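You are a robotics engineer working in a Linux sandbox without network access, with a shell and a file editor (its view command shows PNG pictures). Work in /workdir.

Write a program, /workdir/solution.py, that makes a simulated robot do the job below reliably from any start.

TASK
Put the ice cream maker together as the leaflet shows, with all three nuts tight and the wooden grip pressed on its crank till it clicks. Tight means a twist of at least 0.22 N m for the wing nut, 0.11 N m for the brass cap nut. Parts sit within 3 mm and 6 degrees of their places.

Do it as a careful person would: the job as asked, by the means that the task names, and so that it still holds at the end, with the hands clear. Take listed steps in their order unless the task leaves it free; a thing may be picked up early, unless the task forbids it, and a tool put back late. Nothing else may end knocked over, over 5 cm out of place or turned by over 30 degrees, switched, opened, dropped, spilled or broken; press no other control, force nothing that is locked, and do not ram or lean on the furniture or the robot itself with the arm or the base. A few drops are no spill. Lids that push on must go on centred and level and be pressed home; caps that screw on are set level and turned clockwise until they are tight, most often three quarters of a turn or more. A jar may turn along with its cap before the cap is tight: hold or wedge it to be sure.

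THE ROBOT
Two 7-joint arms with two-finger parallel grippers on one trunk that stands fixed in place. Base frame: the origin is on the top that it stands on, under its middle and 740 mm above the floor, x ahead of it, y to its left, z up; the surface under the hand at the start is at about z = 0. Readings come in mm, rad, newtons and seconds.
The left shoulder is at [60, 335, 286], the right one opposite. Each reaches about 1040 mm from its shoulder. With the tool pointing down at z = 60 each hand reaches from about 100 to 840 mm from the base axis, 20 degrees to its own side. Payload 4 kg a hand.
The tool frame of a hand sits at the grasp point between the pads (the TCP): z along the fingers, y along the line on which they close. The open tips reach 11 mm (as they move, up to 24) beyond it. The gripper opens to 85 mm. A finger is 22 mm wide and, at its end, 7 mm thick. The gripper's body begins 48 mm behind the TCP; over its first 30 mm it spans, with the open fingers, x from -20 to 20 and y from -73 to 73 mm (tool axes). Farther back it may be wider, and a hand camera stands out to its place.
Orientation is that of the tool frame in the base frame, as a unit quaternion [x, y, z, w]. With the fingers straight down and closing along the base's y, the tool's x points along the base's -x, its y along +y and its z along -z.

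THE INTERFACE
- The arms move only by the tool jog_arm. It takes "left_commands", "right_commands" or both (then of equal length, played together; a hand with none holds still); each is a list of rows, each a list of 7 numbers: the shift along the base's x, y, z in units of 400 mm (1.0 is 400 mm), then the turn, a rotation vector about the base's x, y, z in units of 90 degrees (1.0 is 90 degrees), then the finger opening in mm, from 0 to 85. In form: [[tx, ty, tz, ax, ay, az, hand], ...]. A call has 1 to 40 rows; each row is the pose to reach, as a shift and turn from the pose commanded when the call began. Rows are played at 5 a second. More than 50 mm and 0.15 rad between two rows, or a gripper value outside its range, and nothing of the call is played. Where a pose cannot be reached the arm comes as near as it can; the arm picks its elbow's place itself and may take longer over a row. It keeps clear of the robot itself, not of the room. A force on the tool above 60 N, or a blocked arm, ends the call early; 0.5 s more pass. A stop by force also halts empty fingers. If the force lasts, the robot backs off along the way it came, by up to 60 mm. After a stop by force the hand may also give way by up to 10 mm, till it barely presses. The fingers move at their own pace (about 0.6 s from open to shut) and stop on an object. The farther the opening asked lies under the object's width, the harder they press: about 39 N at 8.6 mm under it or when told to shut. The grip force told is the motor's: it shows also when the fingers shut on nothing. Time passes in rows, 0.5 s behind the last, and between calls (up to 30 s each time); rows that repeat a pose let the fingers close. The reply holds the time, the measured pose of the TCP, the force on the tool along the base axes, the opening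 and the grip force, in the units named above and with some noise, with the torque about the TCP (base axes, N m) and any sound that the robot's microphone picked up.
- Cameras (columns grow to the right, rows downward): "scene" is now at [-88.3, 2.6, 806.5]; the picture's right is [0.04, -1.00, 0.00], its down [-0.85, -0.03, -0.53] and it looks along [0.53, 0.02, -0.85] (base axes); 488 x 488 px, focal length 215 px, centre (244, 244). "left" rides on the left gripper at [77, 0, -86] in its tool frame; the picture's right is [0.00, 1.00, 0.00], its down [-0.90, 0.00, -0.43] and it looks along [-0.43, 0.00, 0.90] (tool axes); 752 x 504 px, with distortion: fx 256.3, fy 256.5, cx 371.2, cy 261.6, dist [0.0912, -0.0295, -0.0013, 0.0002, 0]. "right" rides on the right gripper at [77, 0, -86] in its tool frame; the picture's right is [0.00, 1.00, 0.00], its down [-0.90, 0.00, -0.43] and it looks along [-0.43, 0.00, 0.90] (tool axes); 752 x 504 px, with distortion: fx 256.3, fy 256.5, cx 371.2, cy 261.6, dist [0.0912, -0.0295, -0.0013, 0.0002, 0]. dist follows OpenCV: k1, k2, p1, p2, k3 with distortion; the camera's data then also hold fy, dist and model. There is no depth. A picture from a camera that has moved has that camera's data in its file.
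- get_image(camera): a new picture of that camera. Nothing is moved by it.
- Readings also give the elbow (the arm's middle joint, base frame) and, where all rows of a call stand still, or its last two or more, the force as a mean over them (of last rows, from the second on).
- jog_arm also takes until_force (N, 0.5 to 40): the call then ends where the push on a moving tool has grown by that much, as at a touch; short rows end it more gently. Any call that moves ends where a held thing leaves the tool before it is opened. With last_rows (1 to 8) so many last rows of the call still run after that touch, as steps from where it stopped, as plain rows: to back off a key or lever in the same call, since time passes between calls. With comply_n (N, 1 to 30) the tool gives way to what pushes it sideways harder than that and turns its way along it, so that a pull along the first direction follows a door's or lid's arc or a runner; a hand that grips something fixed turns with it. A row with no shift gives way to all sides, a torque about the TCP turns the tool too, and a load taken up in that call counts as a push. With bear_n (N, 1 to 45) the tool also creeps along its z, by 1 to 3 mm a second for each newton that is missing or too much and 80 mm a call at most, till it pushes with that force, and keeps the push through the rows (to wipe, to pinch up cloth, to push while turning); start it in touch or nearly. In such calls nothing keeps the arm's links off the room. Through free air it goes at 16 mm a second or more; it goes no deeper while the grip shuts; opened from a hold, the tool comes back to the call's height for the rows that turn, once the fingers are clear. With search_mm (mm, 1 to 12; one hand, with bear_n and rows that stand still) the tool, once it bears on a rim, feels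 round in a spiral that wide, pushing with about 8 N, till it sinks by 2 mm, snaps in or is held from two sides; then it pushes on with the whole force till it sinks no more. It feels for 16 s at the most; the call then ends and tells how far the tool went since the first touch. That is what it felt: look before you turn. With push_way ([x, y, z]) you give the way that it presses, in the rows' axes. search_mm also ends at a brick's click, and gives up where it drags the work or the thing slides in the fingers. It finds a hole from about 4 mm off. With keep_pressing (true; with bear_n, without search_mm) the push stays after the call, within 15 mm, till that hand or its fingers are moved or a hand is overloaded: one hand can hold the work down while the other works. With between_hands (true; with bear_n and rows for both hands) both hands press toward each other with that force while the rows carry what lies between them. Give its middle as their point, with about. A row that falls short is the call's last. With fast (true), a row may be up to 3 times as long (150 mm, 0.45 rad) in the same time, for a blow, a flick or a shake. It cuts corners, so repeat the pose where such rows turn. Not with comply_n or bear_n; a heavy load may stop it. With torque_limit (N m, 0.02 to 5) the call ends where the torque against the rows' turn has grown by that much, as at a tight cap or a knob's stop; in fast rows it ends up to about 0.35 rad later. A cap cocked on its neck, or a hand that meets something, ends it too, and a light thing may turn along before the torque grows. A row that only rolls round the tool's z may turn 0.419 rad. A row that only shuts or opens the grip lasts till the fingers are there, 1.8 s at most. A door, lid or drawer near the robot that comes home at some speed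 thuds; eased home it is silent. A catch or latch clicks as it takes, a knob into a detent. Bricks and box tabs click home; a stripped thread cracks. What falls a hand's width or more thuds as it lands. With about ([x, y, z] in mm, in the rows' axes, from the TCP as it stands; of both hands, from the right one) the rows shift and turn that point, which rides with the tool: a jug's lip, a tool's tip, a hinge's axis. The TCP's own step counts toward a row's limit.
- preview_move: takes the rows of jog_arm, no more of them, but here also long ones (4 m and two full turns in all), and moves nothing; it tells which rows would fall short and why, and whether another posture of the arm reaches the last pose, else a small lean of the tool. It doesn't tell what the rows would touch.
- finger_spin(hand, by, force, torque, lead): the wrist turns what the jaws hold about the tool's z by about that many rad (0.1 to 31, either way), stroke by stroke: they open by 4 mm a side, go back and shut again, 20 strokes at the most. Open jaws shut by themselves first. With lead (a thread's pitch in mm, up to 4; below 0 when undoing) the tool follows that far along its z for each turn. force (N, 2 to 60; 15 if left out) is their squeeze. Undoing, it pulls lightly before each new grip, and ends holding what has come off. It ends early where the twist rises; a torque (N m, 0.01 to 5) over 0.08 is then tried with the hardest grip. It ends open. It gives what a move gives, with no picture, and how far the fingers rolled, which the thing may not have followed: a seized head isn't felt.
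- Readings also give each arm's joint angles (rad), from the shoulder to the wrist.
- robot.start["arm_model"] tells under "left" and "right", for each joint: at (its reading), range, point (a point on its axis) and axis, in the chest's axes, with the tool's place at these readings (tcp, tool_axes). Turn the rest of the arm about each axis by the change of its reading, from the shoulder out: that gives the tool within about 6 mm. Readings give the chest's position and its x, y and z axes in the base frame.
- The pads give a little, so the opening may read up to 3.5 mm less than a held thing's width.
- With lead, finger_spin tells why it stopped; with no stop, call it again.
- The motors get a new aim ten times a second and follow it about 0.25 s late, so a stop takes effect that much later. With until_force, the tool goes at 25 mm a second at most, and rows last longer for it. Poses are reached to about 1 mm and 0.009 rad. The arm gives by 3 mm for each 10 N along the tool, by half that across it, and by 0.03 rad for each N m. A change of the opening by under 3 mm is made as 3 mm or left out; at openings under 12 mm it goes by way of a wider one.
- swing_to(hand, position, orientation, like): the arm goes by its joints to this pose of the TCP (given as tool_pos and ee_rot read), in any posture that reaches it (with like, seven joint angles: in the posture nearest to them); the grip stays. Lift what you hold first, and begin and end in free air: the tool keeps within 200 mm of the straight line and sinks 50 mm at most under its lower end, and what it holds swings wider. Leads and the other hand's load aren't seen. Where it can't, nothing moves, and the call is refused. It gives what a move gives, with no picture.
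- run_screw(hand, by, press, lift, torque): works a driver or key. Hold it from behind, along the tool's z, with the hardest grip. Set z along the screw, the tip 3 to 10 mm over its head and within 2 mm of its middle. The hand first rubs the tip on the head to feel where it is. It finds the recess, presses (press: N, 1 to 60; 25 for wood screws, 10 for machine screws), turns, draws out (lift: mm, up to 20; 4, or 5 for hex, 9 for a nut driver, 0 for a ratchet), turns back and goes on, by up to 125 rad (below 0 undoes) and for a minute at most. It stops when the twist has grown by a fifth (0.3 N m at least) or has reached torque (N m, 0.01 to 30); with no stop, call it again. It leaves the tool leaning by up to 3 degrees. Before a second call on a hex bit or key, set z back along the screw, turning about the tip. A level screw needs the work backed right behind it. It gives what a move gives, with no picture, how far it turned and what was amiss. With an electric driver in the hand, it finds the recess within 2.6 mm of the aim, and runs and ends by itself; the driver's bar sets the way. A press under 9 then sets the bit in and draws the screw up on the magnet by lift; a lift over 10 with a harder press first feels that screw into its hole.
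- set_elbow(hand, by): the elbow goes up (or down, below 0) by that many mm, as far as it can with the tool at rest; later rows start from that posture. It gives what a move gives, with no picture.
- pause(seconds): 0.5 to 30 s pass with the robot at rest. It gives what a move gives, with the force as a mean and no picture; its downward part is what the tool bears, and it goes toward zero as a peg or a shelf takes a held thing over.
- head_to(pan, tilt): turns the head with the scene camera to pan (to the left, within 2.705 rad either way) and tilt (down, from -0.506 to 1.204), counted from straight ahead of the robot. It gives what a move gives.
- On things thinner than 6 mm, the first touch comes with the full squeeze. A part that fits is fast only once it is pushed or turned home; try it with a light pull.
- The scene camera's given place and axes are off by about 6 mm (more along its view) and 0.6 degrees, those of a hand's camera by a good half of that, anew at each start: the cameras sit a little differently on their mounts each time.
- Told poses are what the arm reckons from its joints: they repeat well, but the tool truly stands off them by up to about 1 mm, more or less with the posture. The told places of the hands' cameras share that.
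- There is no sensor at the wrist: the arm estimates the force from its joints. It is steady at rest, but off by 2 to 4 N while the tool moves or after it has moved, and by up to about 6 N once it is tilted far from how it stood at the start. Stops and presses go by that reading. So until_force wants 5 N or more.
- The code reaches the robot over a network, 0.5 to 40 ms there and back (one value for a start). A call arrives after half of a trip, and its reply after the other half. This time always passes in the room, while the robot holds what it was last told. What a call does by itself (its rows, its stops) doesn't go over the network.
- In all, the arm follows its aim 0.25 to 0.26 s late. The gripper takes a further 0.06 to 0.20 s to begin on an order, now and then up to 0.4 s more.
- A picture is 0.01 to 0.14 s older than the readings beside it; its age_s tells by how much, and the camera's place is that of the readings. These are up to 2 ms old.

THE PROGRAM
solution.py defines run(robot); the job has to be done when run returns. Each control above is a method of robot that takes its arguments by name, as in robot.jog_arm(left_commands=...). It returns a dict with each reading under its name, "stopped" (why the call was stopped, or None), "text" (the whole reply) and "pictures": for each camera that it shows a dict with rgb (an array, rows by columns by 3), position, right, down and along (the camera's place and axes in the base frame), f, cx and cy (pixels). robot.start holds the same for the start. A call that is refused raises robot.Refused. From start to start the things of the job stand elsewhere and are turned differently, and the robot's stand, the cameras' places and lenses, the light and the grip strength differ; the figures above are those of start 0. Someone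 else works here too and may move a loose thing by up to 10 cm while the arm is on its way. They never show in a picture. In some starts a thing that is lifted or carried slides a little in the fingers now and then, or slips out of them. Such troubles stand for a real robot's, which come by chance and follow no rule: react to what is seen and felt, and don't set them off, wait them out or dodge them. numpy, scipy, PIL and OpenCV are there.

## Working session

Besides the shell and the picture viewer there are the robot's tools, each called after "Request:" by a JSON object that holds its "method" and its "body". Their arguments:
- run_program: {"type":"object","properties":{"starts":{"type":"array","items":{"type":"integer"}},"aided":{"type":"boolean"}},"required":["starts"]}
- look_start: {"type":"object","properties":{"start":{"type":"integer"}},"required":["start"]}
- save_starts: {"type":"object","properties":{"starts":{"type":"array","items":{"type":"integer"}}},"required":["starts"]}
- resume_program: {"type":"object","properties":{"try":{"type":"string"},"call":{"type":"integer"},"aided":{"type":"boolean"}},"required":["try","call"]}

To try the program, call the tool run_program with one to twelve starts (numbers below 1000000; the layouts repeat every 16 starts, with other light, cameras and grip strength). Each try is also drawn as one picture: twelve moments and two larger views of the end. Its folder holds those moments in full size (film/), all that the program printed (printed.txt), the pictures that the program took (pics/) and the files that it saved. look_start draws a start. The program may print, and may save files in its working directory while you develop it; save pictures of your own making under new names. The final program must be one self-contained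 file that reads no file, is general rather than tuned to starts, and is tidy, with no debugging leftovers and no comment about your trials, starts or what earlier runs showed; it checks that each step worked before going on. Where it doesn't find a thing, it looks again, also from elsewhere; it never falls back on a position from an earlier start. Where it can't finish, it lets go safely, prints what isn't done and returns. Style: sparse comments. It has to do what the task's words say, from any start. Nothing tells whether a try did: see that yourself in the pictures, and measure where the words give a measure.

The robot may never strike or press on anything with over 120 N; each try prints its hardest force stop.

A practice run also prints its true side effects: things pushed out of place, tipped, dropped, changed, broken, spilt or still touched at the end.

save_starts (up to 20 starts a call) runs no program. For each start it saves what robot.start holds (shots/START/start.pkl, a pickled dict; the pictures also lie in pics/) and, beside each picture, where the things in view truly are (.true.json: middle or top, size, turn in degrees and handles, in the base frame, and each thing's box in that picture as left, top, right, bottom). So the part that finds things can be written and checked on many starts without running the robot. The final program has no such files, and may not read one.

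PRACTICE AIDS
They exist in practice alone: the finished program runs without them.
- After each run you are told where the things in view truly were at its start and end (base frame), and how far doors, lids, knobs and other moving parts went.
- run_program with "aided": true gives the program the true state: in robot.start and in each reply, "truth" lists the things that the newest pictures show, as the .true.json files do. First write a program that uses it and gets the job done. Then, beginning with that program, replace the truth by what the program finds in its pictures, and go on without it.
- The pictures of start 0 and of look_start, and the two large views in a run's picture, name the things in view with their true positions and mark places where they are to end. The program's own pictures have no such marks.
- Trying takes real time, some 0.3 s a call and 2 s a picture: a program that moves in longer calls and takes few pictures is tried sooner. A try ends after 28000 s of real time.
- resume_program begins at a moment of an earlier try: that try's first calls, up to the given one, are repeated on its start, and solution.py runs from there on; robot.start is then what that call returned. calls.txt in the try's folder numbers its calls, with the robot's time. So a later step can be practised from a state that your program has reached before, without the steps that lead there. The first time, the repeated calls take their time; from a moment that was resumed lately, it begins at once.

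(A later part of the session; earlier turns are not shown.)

```bash
cd /workdir && wc -l src/*.py dev/*.py && ls runs
```

```text
  108 src/a_math.py
  138 src/b_shape.py
  308 src/c_view.py
  100 src/d_arm.py
  171 src/e_parts.py
  124 src/f_find.py
  213 src/g_hand.py
  189 src/h_cell.py
   50 dev/ba.py
   45 dev/base.py
   84 dev/explore.py
   83 dev/fingers.py
   72 dev/harness.py
   94 dev/lib.py
    9 dev/mk.py
   16 dev/mont.py
    4 dev/t1.py
   15 dev/t2.py
   37 dev/tsurvey.py
 1860 total
002_start0
003_start0
005_start0
005_start22
005_start3
006_start2
007_start0
008_start0
009_start0
010_start0
010_start7
011_start16
011_start17
011_start18
011_start19
011_start20
011_start21
011_start22
011_start23
012_start24
012_start25
012_start26
012_start27
012_start28
012_start29
012_start30
012_start31
013_start0
```

```bash
cd /workdir && cat src/a_math.py src/b_shape.py src/c_view.py
```

```text
"""Puts the ice cream maker together: can, dasher, lid, frame, wing nuts, crank, cap nut, grip.

Lengths are mm and angles rad. A pose is a 4 x 4 matrix in the base frame.
"""
import functools
import itertools
from typing import NamedTuple

import cv2
import numpy as np
from scipy.ndimage import map_coordinates
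from scipy.optimize import least_squares
from scipy.spatial import ConvexHull
from scipy.spatial.transform import Rotation

EX, EY, EZ = np.eye(3)
DEG = np.pi / 180
HANDS = ("left", "right")


class Trouble(Exception):
    """A step did not work."""


# ---------------------------------------------------------------- poses

def norm(v):
    return np.linalg.norm(v, axis=-1)


def unit(v):
    v = np.asarray(v, float)
    return v / np.maximum(norm(v), 1e-12)[..., None]


def wrap(angle, period=2 * np.pi):
    return (angle + period / 2) % period - period / 2


def heading(v):
    return np.arctan2(v[1], v[0])


def level(angle):
    return np.array([np.cos(angle), np.sin(angle), 0.0])


def between(a, b):
    return np.arccos(np.clip(unit(a) @ unit(b), -1, 1))


def turn(rotvec):
    return Rotation.from_rotvec(rotvec).as_matrix()


def rotvec_of(R):
    return Rotation.from_matrix(R[:3, :3]).as_rotvec()


def pose(p=(0, 0, 0), R=None):
    T = np.eye(4)
    T[:3, 3] = p
    if R is not None:
        T[:3, :3] = R[:3, :3]
    return T


def upright(p, yaw=0.0):
    return pose(p, turn(yaw * EZ))


def axes(z, x):
    """The rotation with this z axis and its x axis nearest to x."""
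    z = unit(z)
    y = unit(np.cross(z, x))
    return np.stack([np.cross(y, z), y, z], axis=-1)


def inverse(T):
    return pose(-T[:3, :3].T @ T[:3, 3], T[:3, :3].T)


def apply(T, X):
    return np.asarray(X, float) @ T[:3, :3].T + T[:3, 3]


def shifted(T, d):
    return pose(T[:3, 3] + d, T)


def turned(T, rotvec, about):
    R = turn(rotvec)
    return pose(about + R @ (T[:3, 3] - about), R @ T[:3, :3])


def gap(A, B):
    """Distance and angle between two poses."""
    return norm(A[:3, 3] - B[:3, 3]), norm(rotvec_of(A[:3, :3] @ B[:3, :3].T))


def tool_down(p, yaw=0.0, lean=0.0, side=0.0):
    """The tool pointing down with its camera looking towards yaw; lean lowers the camera."""
    return pose(p, turn(yaw * EZ) @ np.diag([-1.0, 1, -1]) @ turn(-lean * EY) @ turn(side * EX))


def grid(*ranges):
    return np.stack(np.meshgrid(*ranges, indexing="ij"), -1).reshape(-1, len(ranges))


# ---------------------------------------------------------------- shapes

def ring(radius, z, sides=32, at=(0, 0)):
    a = np.arange(sides) * 2 * np.pi / sides
    r = radius * (1 + (np.pi / sides) ** 2 / 3)
    return np.c_[at[0] + r * np.cos(a), at[1] + r * np.sin(a), np.full(sides, z)]


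def lathe(*profile, sides=32, at=(0, 0)):
    return np.concatenate([ring(r, z, sides, at) for r, z in profile])


def box(x0, x1, y0, y1, z0, z1):
    return grid([x0, x1], [y0, y1], [z0, z1]).astype(float)


class Shape:
    """A union of convex solids, with outlines drawn on faces that look up (marks) or down."""

    def __init__(self, solids, marks=(), undersides=()):
        self.solids = solids
        self.points = np.concatenate(solids)
        self.bounds = [(s.min(0), s.max(0)) for s in (self.points, *solids)]
        self.middle = sum(self.bounds[0]) / 2
        self.planes, edges = [], []
        for solid in solids:
            hull = ConvexHull(solid)
            normals = hull.equations[:, :3]
            self.planes.append(np.unique(hull.equations.round(5), axis=0))
            for i, (corners, others) in enumerate(zip(hull.simplices, hull.neighbors)):
                for k, j in enumerate(others):
                    if j > i and normals[i] @ normals[j] < 0.9999:
                        a, b = solid[np.delete(corners, k)]
                        edges.append([a, b, normals[i], normals[j]])
        for loops, facing in ((marks, EZ), (undersides, -EZ)):
            for loop in loops:
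                edges += [[a, b, facing, 0 * EZ] for a, b in zip(loop, np.roll(loop, 1, 0))]
        self.a, self.b, self.n1, self.n2 = np.array(edges).transpose(1, 0, 2)
        self.sharp = np.sum(self.n1 * self.n2, 1) < 0.6

    def skins(self):
        return [np.r_[solid, surface([solid], 40)] for solid in self.solids]

    def meets(self, X, radius):
        """Whether any of the balls about these points touches the shape."""
        def within(low, high):
            k = np.all((X + radius[:, None] > low) & (X - radius[:, None] < high), 1)
            return X[k], radius[k]

        X, radius = within(*self.bounds[0])
        for planes, bounds in zip(self.planes, self.bounds[1:]) if len(X) else ():
            Y, r = within(*bounds)
            if np.any((Y @ planes[:, :3].T + planes[:, 3]).max(1) < r):
                return True
        return False

    def hides(self, X, eye, shrink=0.3):
        """Which of the points lie behind or within a solid, seen from eye."""
        hidden = np.zeros(len(X), bool)
        sight = unit(X - eye)
        for planes, (low, high) in zip(self.planes, self.bounds[1:]):
            to_middle = (low + high) / 2 - eye
            if not np.any(to_middle @ to_middle - (sight @ to_middle) ** 2 < norm(high - low) ** 2 / 4):
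                continue
            here = X @ planes[:, :3].T + planes[:, 3] + shrink
            slope = (planes[:, :3] @ eye + planes[:, 3] + shrink) - here
            t = -here / np.where(np.abs(slope) < 1e-9, 1e-9, slope)
            enter = np.where(slope < 0, t, 0).max(1)
            leave = np.where(slope >= 0, t, 1).min(1)
            hidden |= np.maximum(enter, 0) < np.minimum(leave, 1)
        return hidden

    def outline(self, eye, step):
        """Points about step apart on the edges that show from eye, and their directions."""
        sight = unit(eye - (self.a + self.b) / 2)
        f1, f2 = np.sum(sight * self.n1, 1), np.sum(sight * self.n2, 1)
        shown = np.flatnonzero((f1 * f2 < 0) | self.sharp & (np.maximum(f1, f2) > 0.1))
        along = self.b[shown] - self.a[shown]
        length = norm(np.cross(along, sight[shown]))
        ends = np.cumsum(length)
        if len(ends) == 0 or ends[-1] < step:
            return np.zeros((0, 3)), np.zeros((0, 3))
        s = np.arange(step / 2, ends[-1], step)
        k = np.searchsorted(ends, s)
        X = self.b[shown][k] - along[k] * ((ends[k] - s) / length[k])[:, None]
        free = ~self.hides(X, eye)
        return X[free], unit(along[k][free])


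def surface(solids, spacing):
    """Points about spacing apart all over the solids' faces."""
    found = list(solids)
    for solid in solids:
        for corners in solid[ConvexHull(solid).simplices]:
            n = int(norm(corners - np.roll(corners, 1, 0)).max() / spacing * 1.5) + 1
            share = grid(*[np.linspace(0, 1, n + 1)] * 2)
            found.append(corners[0] + share[share.sum(1) < 1.001] @ (corners[1:] - corners[0]))
    found = np.concatenate(found)
    return found[np.unique(np.round(found / spacing), axis=0, return_index=True)[1]]


def rod(a, b, radius):
    along = pose(a, axes(b - a, [0.3, 0.5, 0.8]))
    return apply(along, lathe((radius, -radius), (radius, norm(b - a) + radius), sides=8))


def tip_reach(width):
    """How far the finger tips stand out beyond the TCP at this opening."""
    return np.sqrt(57.15 ** 2 - (width / 2 - 4.9) ** 2) - 32.2


@functools.cache
def gripper_shape(width):
    y, z = width / 2, tip_reach(width)
    half = [box(-11, 11, y, y + 7.5, z - 38, z),
            box(-8, 8, y + 6, y + 14, z - 46, z - 14),
            np.r_[box(-19, 19, y, y + 13, z - 52, z - 39), box(-19, 19, 6, 20, -84, -74)],
            np.r_[box(-14, 14, y + 10, y + 32, z - 58, z - 43), box(-14, 14, 20, 30 + y, -92, -80)]]
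    return Shape(half + [s * [1, -1, 1] for s in half]
                 + [box(-11, 11, -16, 16, -90, -48), box(-30, 30, -40, 40, -100, -58)])


WRIST = [box(60, 100, -15, 15, -124, -81), box(30, 70, -10, 10, -125, -100), box(-57, -30, -17, 17, -128, -90),
         box(0, 85, -45, 45, -170, -140), lathe((38, -75), (45, -170), sides=12)]


@functools.cache
def hand_balls(width):
    """Balls (x, y, z, radius) that cover the hand at this opening, with a margin."""
    solids = gripper_shape(width).solids
    groups = ((solids[0:8:4], 5, 0.8), (solids[1:8:4], 7, 2.5), (solids[2:4] + solids[6:] + WRIST, 16, 7))
    balls = []
    for group, spacing, radius in groups:
        X = np.concatenate([surface(group, spacing), *group])
        balls.append(np.c_[X, np.full(len(X), radius)])
    return np.concatenate(balls)

# ---------------------------------------------------------------- pictures

NOMINAL_MOUNT = pose([77, 0, -86.5], axes([-0.4297, 0, 0.903], EY))

# Straight stretches of one open finger's outline, in the tool frame: from, to, points on it.
FINGER_EDGES = (
    (6.40, -42.61, 10.72, -6.90, -42.60, 10.62, 5),
    (-10.53, -42.60, 6.67, -10.65, -42.58, -24.95, 8),
    (10.04, -48.03, 8.91, 9.88, -43.36, 9.13, 3),
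    (7.25, -55.97, -22.40, 7.14, -55.96, -7.69, 6),
    (7.20, -66.58, -33.27, 7.15, -61.75, -31.46, 4),
    (12.15, -72.15, -55.05, 12.25, -73.70, -42.18, 8),
    (17.10, -30.41, -48.15, 17.26, -21.86, -58.16, 8),
    (10.35, -14.35, -48.63, 10.40, -8.62, -48.66, 5),
    (10.37, -6.88, -48.90, 10.31, -1.30, -50.37, 4),
    (12.20, -69.40, -34.84, 12.13, -67.47, -34.63, 2),
    (12.25, -73.67, -38.92, 12.11, -71.40, -35.52, 3),
    (16.04, -52.84, -35.87, 11.84, -53.77, -28.92, 3),
    (7.99, -22.11, -53.34, 8.91, -17.70, -51.00, 4),
)
USUAL_TINT = np.array([-0.07, -0.16])
HUE_AND_LIGHT = np.c_[1.6 * (np.eye(3) - 1 / 3), np.full(3, 1 / 3)].astype(np.float32)


# Ranges of View.tones, counted from those of the table.
COLOURS = {
    "table": ((-0.02, 0.02), (-0.02, 0.02), (-0.6, 0.4)),
    "pail": ((-0.25, -0.11), (-0.12, 0.04), (-2.0, 0.1)),
    "red": ((0.55, 1.5), (-0.1, 0.2), (-1.8, 0.0)),
    "steel": ((0.03, 0.11), (0.12, 0.25), (-1.2, 0.8)),
    "bright": ((0.03, 0.09), (0.12, 0.25), (-0.2, 0.8)),
    "dark": ((0.0, 0.12), (0.11, 0.25), (-2.0, -0.5)),
    "brass": ((0.1, 0.5), (-2.0, -0.33), (-1.0, 0.8)),
    "beech": ((0.16, 0.34), (-0.3, -0.16), (-0.4, 0.6)),
    "board": ((0.19, 0.3), (-0.18, 0.0), (-0.6, 0.4)),
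    "paper": ((0.06, 0.12), (0.03, 0.09), (-0.1, 0.7)),
}


def sample(image, uv):
    return map_coordinates(image, [uv[..., 1], uv[..., 0]], order=1, mode="nearest")


def told_camera(picture):
    return pose(picture["position"], axes(picture["along"], picture["right"]))


class View:
    """A picture with its camera's pose; for a hand camera also the tool's pose and opening."""

    def __init__(self, picture, camera, tool=None, width=85.0, robot=(), tint=USUAL_TINT):
        self.picture, self.camera, self.tool, self.width = picture, camera, tool, width
        self.robot, self.tint = robot, tint
        self.eye = camera[:3, 3]
        self.rgb = picture["rgb"]
        self.size = np.array(self.rgb.shape[1::-1])
        self.f = np.array([picture["f"], picture.get("fy", picture["f"])])
        self.centre = np.array([picture["cx"], picture["cy"]]) - 0.5
        self.dist = np.array(picture.get("dist", np.zeros(5)), float)
        self.gripper = None if tool is None else gripper_shape(round(width))
        self.cache = {}

    def project(self, X, camera=None):
        camera = self.camera if camera is None else camera
        c = (X - camera[:3, 3]) @ camera[:3, :3]
        depth = np.maximum(c[..., 2], 1e-3)
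        x, y = np.clip(c[..., 0] / depth, -1.8, 1.8), np.clip(c[..., 1] / depth, -1.4, 1.4)
        k1, k2, p1, p2 = self.dist[:4]
        r = x * x + y * y
        g = 1 + k1 * r + k2 * np.minimum(r, 3.2) ** 2
        return self.centre + self.f * np.stack([x * g + 2 * p1 * x * y + p2 * (r + 2 * x * x),
                                                y * g + p1 * (r + 2 * y * y) + 2 * p2 * x * y], -1)

    def rays(self, uv):
        d = (np.asarray(uv, float).reshape(-1, 1, 2) - self.centre) / self.f
        d = cv2.undistortPointsIter(d, np.eye(3), self.dist, None, None, (3, 30, 1e-7))[:, 0]
        return unit(np.c_[d, np.ones(len(d))] @ self.camera[:3, :3].T)

    def on_plane(self, uv, z):
        d = self.rays(uv)
        return self.eye + d * ((z - self.eye[2]) / np.minimum(d[:, 2], -1e-3))[:, None]

    def inside(self, uv, border=4):
        return np.all((uv > border) & (uv < self.size - 1 - border), -1)

    def cover(self, things):
        """For each pixel, about how far away the nearest of these things is."""
        depth = np.full(self.rgb.shape[:2], np.inf, np.float32)
        patches = []
        for shape, T in things:
            for skin in shape.skins:
                X = apply(T, skin)
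                X = X[(X - self.eye) @ self.camera[:3, 2] > 0.3 * norm(X - self.eye)]
                if len(X) > 3:
                    patches.append((norm(X - self.eye).min(), cv2.convexHull(self.project(X).astype(np.int32))))
        for distance, hull in sorted(patches, key=lambda patch: -patch[0]):
            cv2.fillConvexPoly(depth, hull, float(distance))
        return cv2.erode(depth, np.ones((5, 5)))

    def robot_cover(self):
        return self.cover(self.robot)

    def before(self, X, depth):
        """Which points are in the picture and nearer than depth, and their pixels."""
        uv = self.project(X)
        free = self.inside(uv) & ((X - self.eye) @ self.camera[:3, 2] > 15)
        u, v = np.round(uv[free]).astype(int).T
        free[free] = norm(X[free] - self.eye) < depth[v, u]
        return free, uv

    def shows(self, X, others=()):
        """Which points are in the picture and not hidden by the robot or by other things."""
        free = self.before(X, self.robot_cover)[0]
        blockers = list(others) if self.tool is None else [(self.gripper, self.tool), *others]
        for shape, T in blockers:
            into = inverse(T)
            free[free] = ~shape.hides(apply(into, X[free]), apply(into, self.eye), -0.4)
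        return free

    def tones(self):
        """Logarithms of red over green, blue over green, and green."""
        c = np.log(cv2.GaussianBlur(self.rgb.astype(np.float32), (0, 0), 0.8) + 4)
        return np.dstack([c[..., 0] - c[..., 1], c[..., 2] - c[..., 1], c[..., 1]])

    def colour(self, name):
        """How well each pixel fits one of COLOURS."""
        if name not in self.cache:
            some = self.tones[::4, ::4]
            table = some[(norm(some[..., :2] - self.tint) < 0.03) & (some[..., 2] > 4.2), 2]
            light = np.median(table) if len(table) > 500 else 5.1
            tones = self.tones - np.float32([*self.tint, light])
            low, high = np.float32(COLOURS[name]).T
            beyond = np.maximum(np.maximum(low - tones, tones - high), 0) / np.float32([0.035, 0.035, 0.2])
            self.cache[name] = np.exp(-0.5 * np.sum(beyond ** 2, 2))
        return self.cache[name]

    def tensor(self, blur):
        """Products of the colour gradients, with changes of hue counted more than of light."""
        if blur not in self.cache:
            c = cv2.GaussianBlur(self.rgb.astype(np.float32), (0, 0), blur)
            scale = np.hypot(blur, 1) / 8 / (cv2.GaussianBlur(c, (0, 0), 6) + 25)
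            gx, gy = (cv2.Sobel(c, -1, i, 1 - i) * scale @ HUE_AND_LIGHT for i in (1, 0))
            self.cache[blur] = np.dstack([(a * b).sum(2) for a, b in ((gx, gx), (gx, gy), (gy, gy))])
        return self.cache[blur]

    def edge(self, uv, n, blur=0.7):
        """Strength of an edge that crosses the normals n at the pixels uv."""
        flat = uv.reshape(-1, uv.shape[-2], 2).astype(np.float32)
        J = cv2.remap(self.tensor(blur), flat, None, cv2.INTER_LINEAR).reshape(*uv.shape[:-1], 3)
        x, y = n[..., 0], n[..., 1]
        across = J[..., 0] * x * x + 2 * J[..., 1] * x * y + J[..., 2] * y * y
        return np.sqrt(np.maximum(across - 1.5 * (J[..., 0] + J[..., 2] - across), 0))

    def contour(self, shape, T, others=(), step=3.0):
        """The shape's visible edge points (base frame), their pixels and normals there."""
        eye = apply(inverse(T), self.eye)
        X, along = shape.outline(eye, step * norm(eye - shape.points.mean(0)) / self.f[0])
        X, along = apply(T, X), along @ T[:3, :3].T
        free = self.shows(X, others)
        X, along = X[free], along[free]
        uv = self.project(X)
        return X, uv, unit(self.project(X + 0.1 * along) - uv)[:, ::-1] * [1, -1]


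def table_tint(views):
    """The table's hue as one camera shows it: the one that has the boards' hue beside it."""
    X = grid(np.arange(100.0, 700, 6), np.arange(-350.0, 350, 6), [0])
    hues = np.concatenate([v.tones[tuple(v.project(X[v.shows(X)]).astype(int).T[::-1])][:, :2] for v in views])
    bins = np.arange(-0.7025, 0.7, 0.005)
    votes = np.histogram2d(*hues.T, [bins, bins])[0]
    boards = np.roll(cv2.GaussianBlur(votes, (0, 0), 7), (-44, 10), (0, 1))
    tints = grid(bins[1:], bins[1:]) - 0.0025
    votes = cv2.GaussianBlur(votes, (0, 0), 3) * np.sqrt(boards + 0.01)
    return tints[(votes.ravel() * np.exp(-(norm(tints - USUAL_TINT) / 0.3) ** 2)).argmax()]


def finger_mount(views):
    """Where a hand camera sits in the tool frame, from the outline of its open fingers."""
    ends = np.array(FINGER_EDGES)
    X = np.concatenate([np.linspace(e[:3], e[3:6], int(e[6])) for e in ends])
    along = np.repeat(unit(ends[:, 3:6] - ends[:, :3]), ends[:, 6].astype(int), 0)
    X, along = np.r_[X, X * [1, -1, 1]], np.r_[along, along * [-1, 1, -1]]
    grey = np.mean([cv2.cvtColor(v.rgb, cv2.COLOR_RGB2GRAY) for v in views], 0, dtype=np.float32)

    def mount(x):
        return NOMINAL_MOUNT @ pose(x[:3], turn(x[3:6]))

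    def pixels(x, points=X):
        return views[0].project(points, mount(x))

    x = np.zeros(7)
    n = unit(pixels(x, X + 0.1 * along) - pixels(x))[:, ::-1] * [1, -1]
    shifts = grid(*[np.arange(-10.0, 10.1)] * 3)
    uv = views[0].project(X - (shifts @ NOMINAL_MOUNT[:3, :3].T)[:, None], NOMINAL_MOUNT)
    soft = cv2.GaussianBlur(np.sqrt(grey), (0, 0), 1.5)
    contrast = np.clip(sample(soft, uv + 2.5 * n) - sample(soft, uv - 2.5 * n), -1, 2)
    x[:3] = shifts[contrast.sum(1).argmax()]
    grey = cv2.GaussianBlur(grey, (0, 0), 0.8)
    for reach in (6, 3, 2):
        uv, s = pixels(x), np.arange(-reach - 1, reach + 1.01, 0.25)
        line = uv[:, None] + s[:, None] * n[:, None]
        profile = sum(sample(grey, line + k * (n[:, ::-1] * [1, -1])[:, None]) for k in (-1, 0, 1)) / 3
        rise = profile[:, 8:] - profile[:, :-8]
        top = rise.max(1, keepdims=True)
        weight = np.exp((rise - top) / (0.08 * np.abs(top) + 1e-6))
        found = uv + n * (weight @ s[4:-4] / weight.sum(1))[:, None]
        good = (top[:, 0] > np.maximum(12, rise[:, [0, -1]].max(1))) & views[0].inside(uv)

        def misses(y):
            across = (np.sum((pixels(y) - found) * n, 1) + y[6])[good]
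            return np.r_[across / 0.3, y[:3] / 4, y[3:6] / 0.006, y[6] / 0.5]

        x = least_squares(misses, x, loss="cauchy", x_scale=[1, 1, 1, 0.01, 0.01, 0.01, 1]).x
    return mount(x)


# ---------------------------------------------------------------- fitting shapes to pictures

EDGE = 0.02


def moved_by(T, x):
    return pose(T[:3, 3] + x[:3], turn(x[3:6]) @ T[:3, :3])


def support(shape, T, views, others=()):
    """The share of the shape's visible outline that lies on edges of the pictures."""
    hits = []
    for view in views:
        X, uv, n = view.contour(shape, T, others)
        if len(X):
            line = uv[:, None] + np.array([-3.0, -0.7, 0, 0.7, 3])[:, None] * n[:, None]
            e = view.edge(line, n[:, None])
            peak = e[:, 1:4].max(1)
            hits.append(np.clip((peak - e[:, [0, 4]].min(1)) / EDGE, 0, 1))
    hits = np.concatenate(hits) if hits else []
    return float(np.sum(hits) / (len(hits) + 8))


def refine(shape, T, views, prior, others=(), reaches=(6, 4, 3, 2, 1.5)):
    """Moves the pose till the shape's outline lies on the pictures' edges.

    prior(T) gives residuals, in standard deviations, for what else is known of the pose.
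    """
    for reach in reaches:
        seen = []
        s = np.arange(-reach - 0.5, reach + 0.51, 0.5)
        for view in views:
            X, uv, n = view.contour(shape, T, others)
            if len(X) < 4:
                continue
            line = uv[:, None] + s[:, None] * n[:, None]
            side = (n[:, ::-1] * [1, -1])[:, None]
            e = sum(view.edge(line + k * side, n[:, None]) for k in (-1.2, 0, 1.2)) / 3
            before, mid, after = e[:, :-2], e[:, 1:-1], e[:, 2:]
            peaks = (mid >= before) & (mid > after) & (mid > 0.35 * EDGE)
            value = peaks * mid / (mid + 2 * EDGE) * np.exp(-(s[1:-1] / reach) ** 2)
            k = (np.arange(len(X)), value.argmax(1))
            bend = np.minimum(before[k] - 2 * mid[k] + after[k], -1e-9)
            offset = s[1:-1][k[1]] + 0.25 * np.clip((before[k] - after[k]) / bend, -1, 1)
            weight = peaks[k] * np.minimum(mid[k] / (1.5 * EDGE), 1)
            seen.append((view, apply(inverse(T), X), uv + offset[:, None] * n, n, weight))
        if not seen:
            break
        weight = np.concatenate([item[4] for item in seen])

        def misses(x):
            U = moved_by(T, x)
            return np.concatenate([np.sum((v.project(apply(U, X)) - uv) * n, 1)
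                                   for v, X, uv, n, _ in seen] + [prior(U)])

        for _ in range(3):
            r = misses(np.zeros(6))
            steps = np.diag([0.05] * 3 + [5e-4] * 3)
            J = np.stack([(misses(d) - r) / d.max() for d in steps], 1)
            w = np.ones(len(r))
            w[:len(weight)] = 0.5 * weight / (1 + (r[:len(weight)] / (0.3 * reach)) ** 2)
            H = J.T @ (J * w[:, None]) + np.diag([0.02] * 3 + [20.0] * 3)
            T = moved_by(T, -np.linalg.solve(H, J.T @ (w * r)))
    return T


def slide(shape, T, views, shifts, others=(), blur=1.5):
    """The best of these shifts of the pose, and how well the outline meets edges there."""
    total, count = np.zeros(len(shifts)), 8
    for view in views:
        X, uv, n = view.contour(shape, T, others, step=4.0)
        if len(X):
            e = view.edge(view.project(X + shifts[:, None]), n, blur)
            total += (e / (e + 1.5 * EDGE)).sum(1)
            count += len(X)
    k = total.argmax()
    return total[k] / count, shifted(T, shifts[k])


def spread(radius, step, heights=(0.0,)):
    line = np.arange(-round(radius / step), round(radius / step) + 1) * step
    shifts = grid(line, line, heights)
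    return shifts[norm(shifts[:, :2]) <= radius + 0.1]


def near(T0, shift, angle):
    """A prior: within these deviations of T0, along and about the base axes."""
    return lambda T: np.r_[(T[:3, 3] - T0[:3, 3]) / shift, rotvec_of(T @ inverse(T0)) / angle]
```

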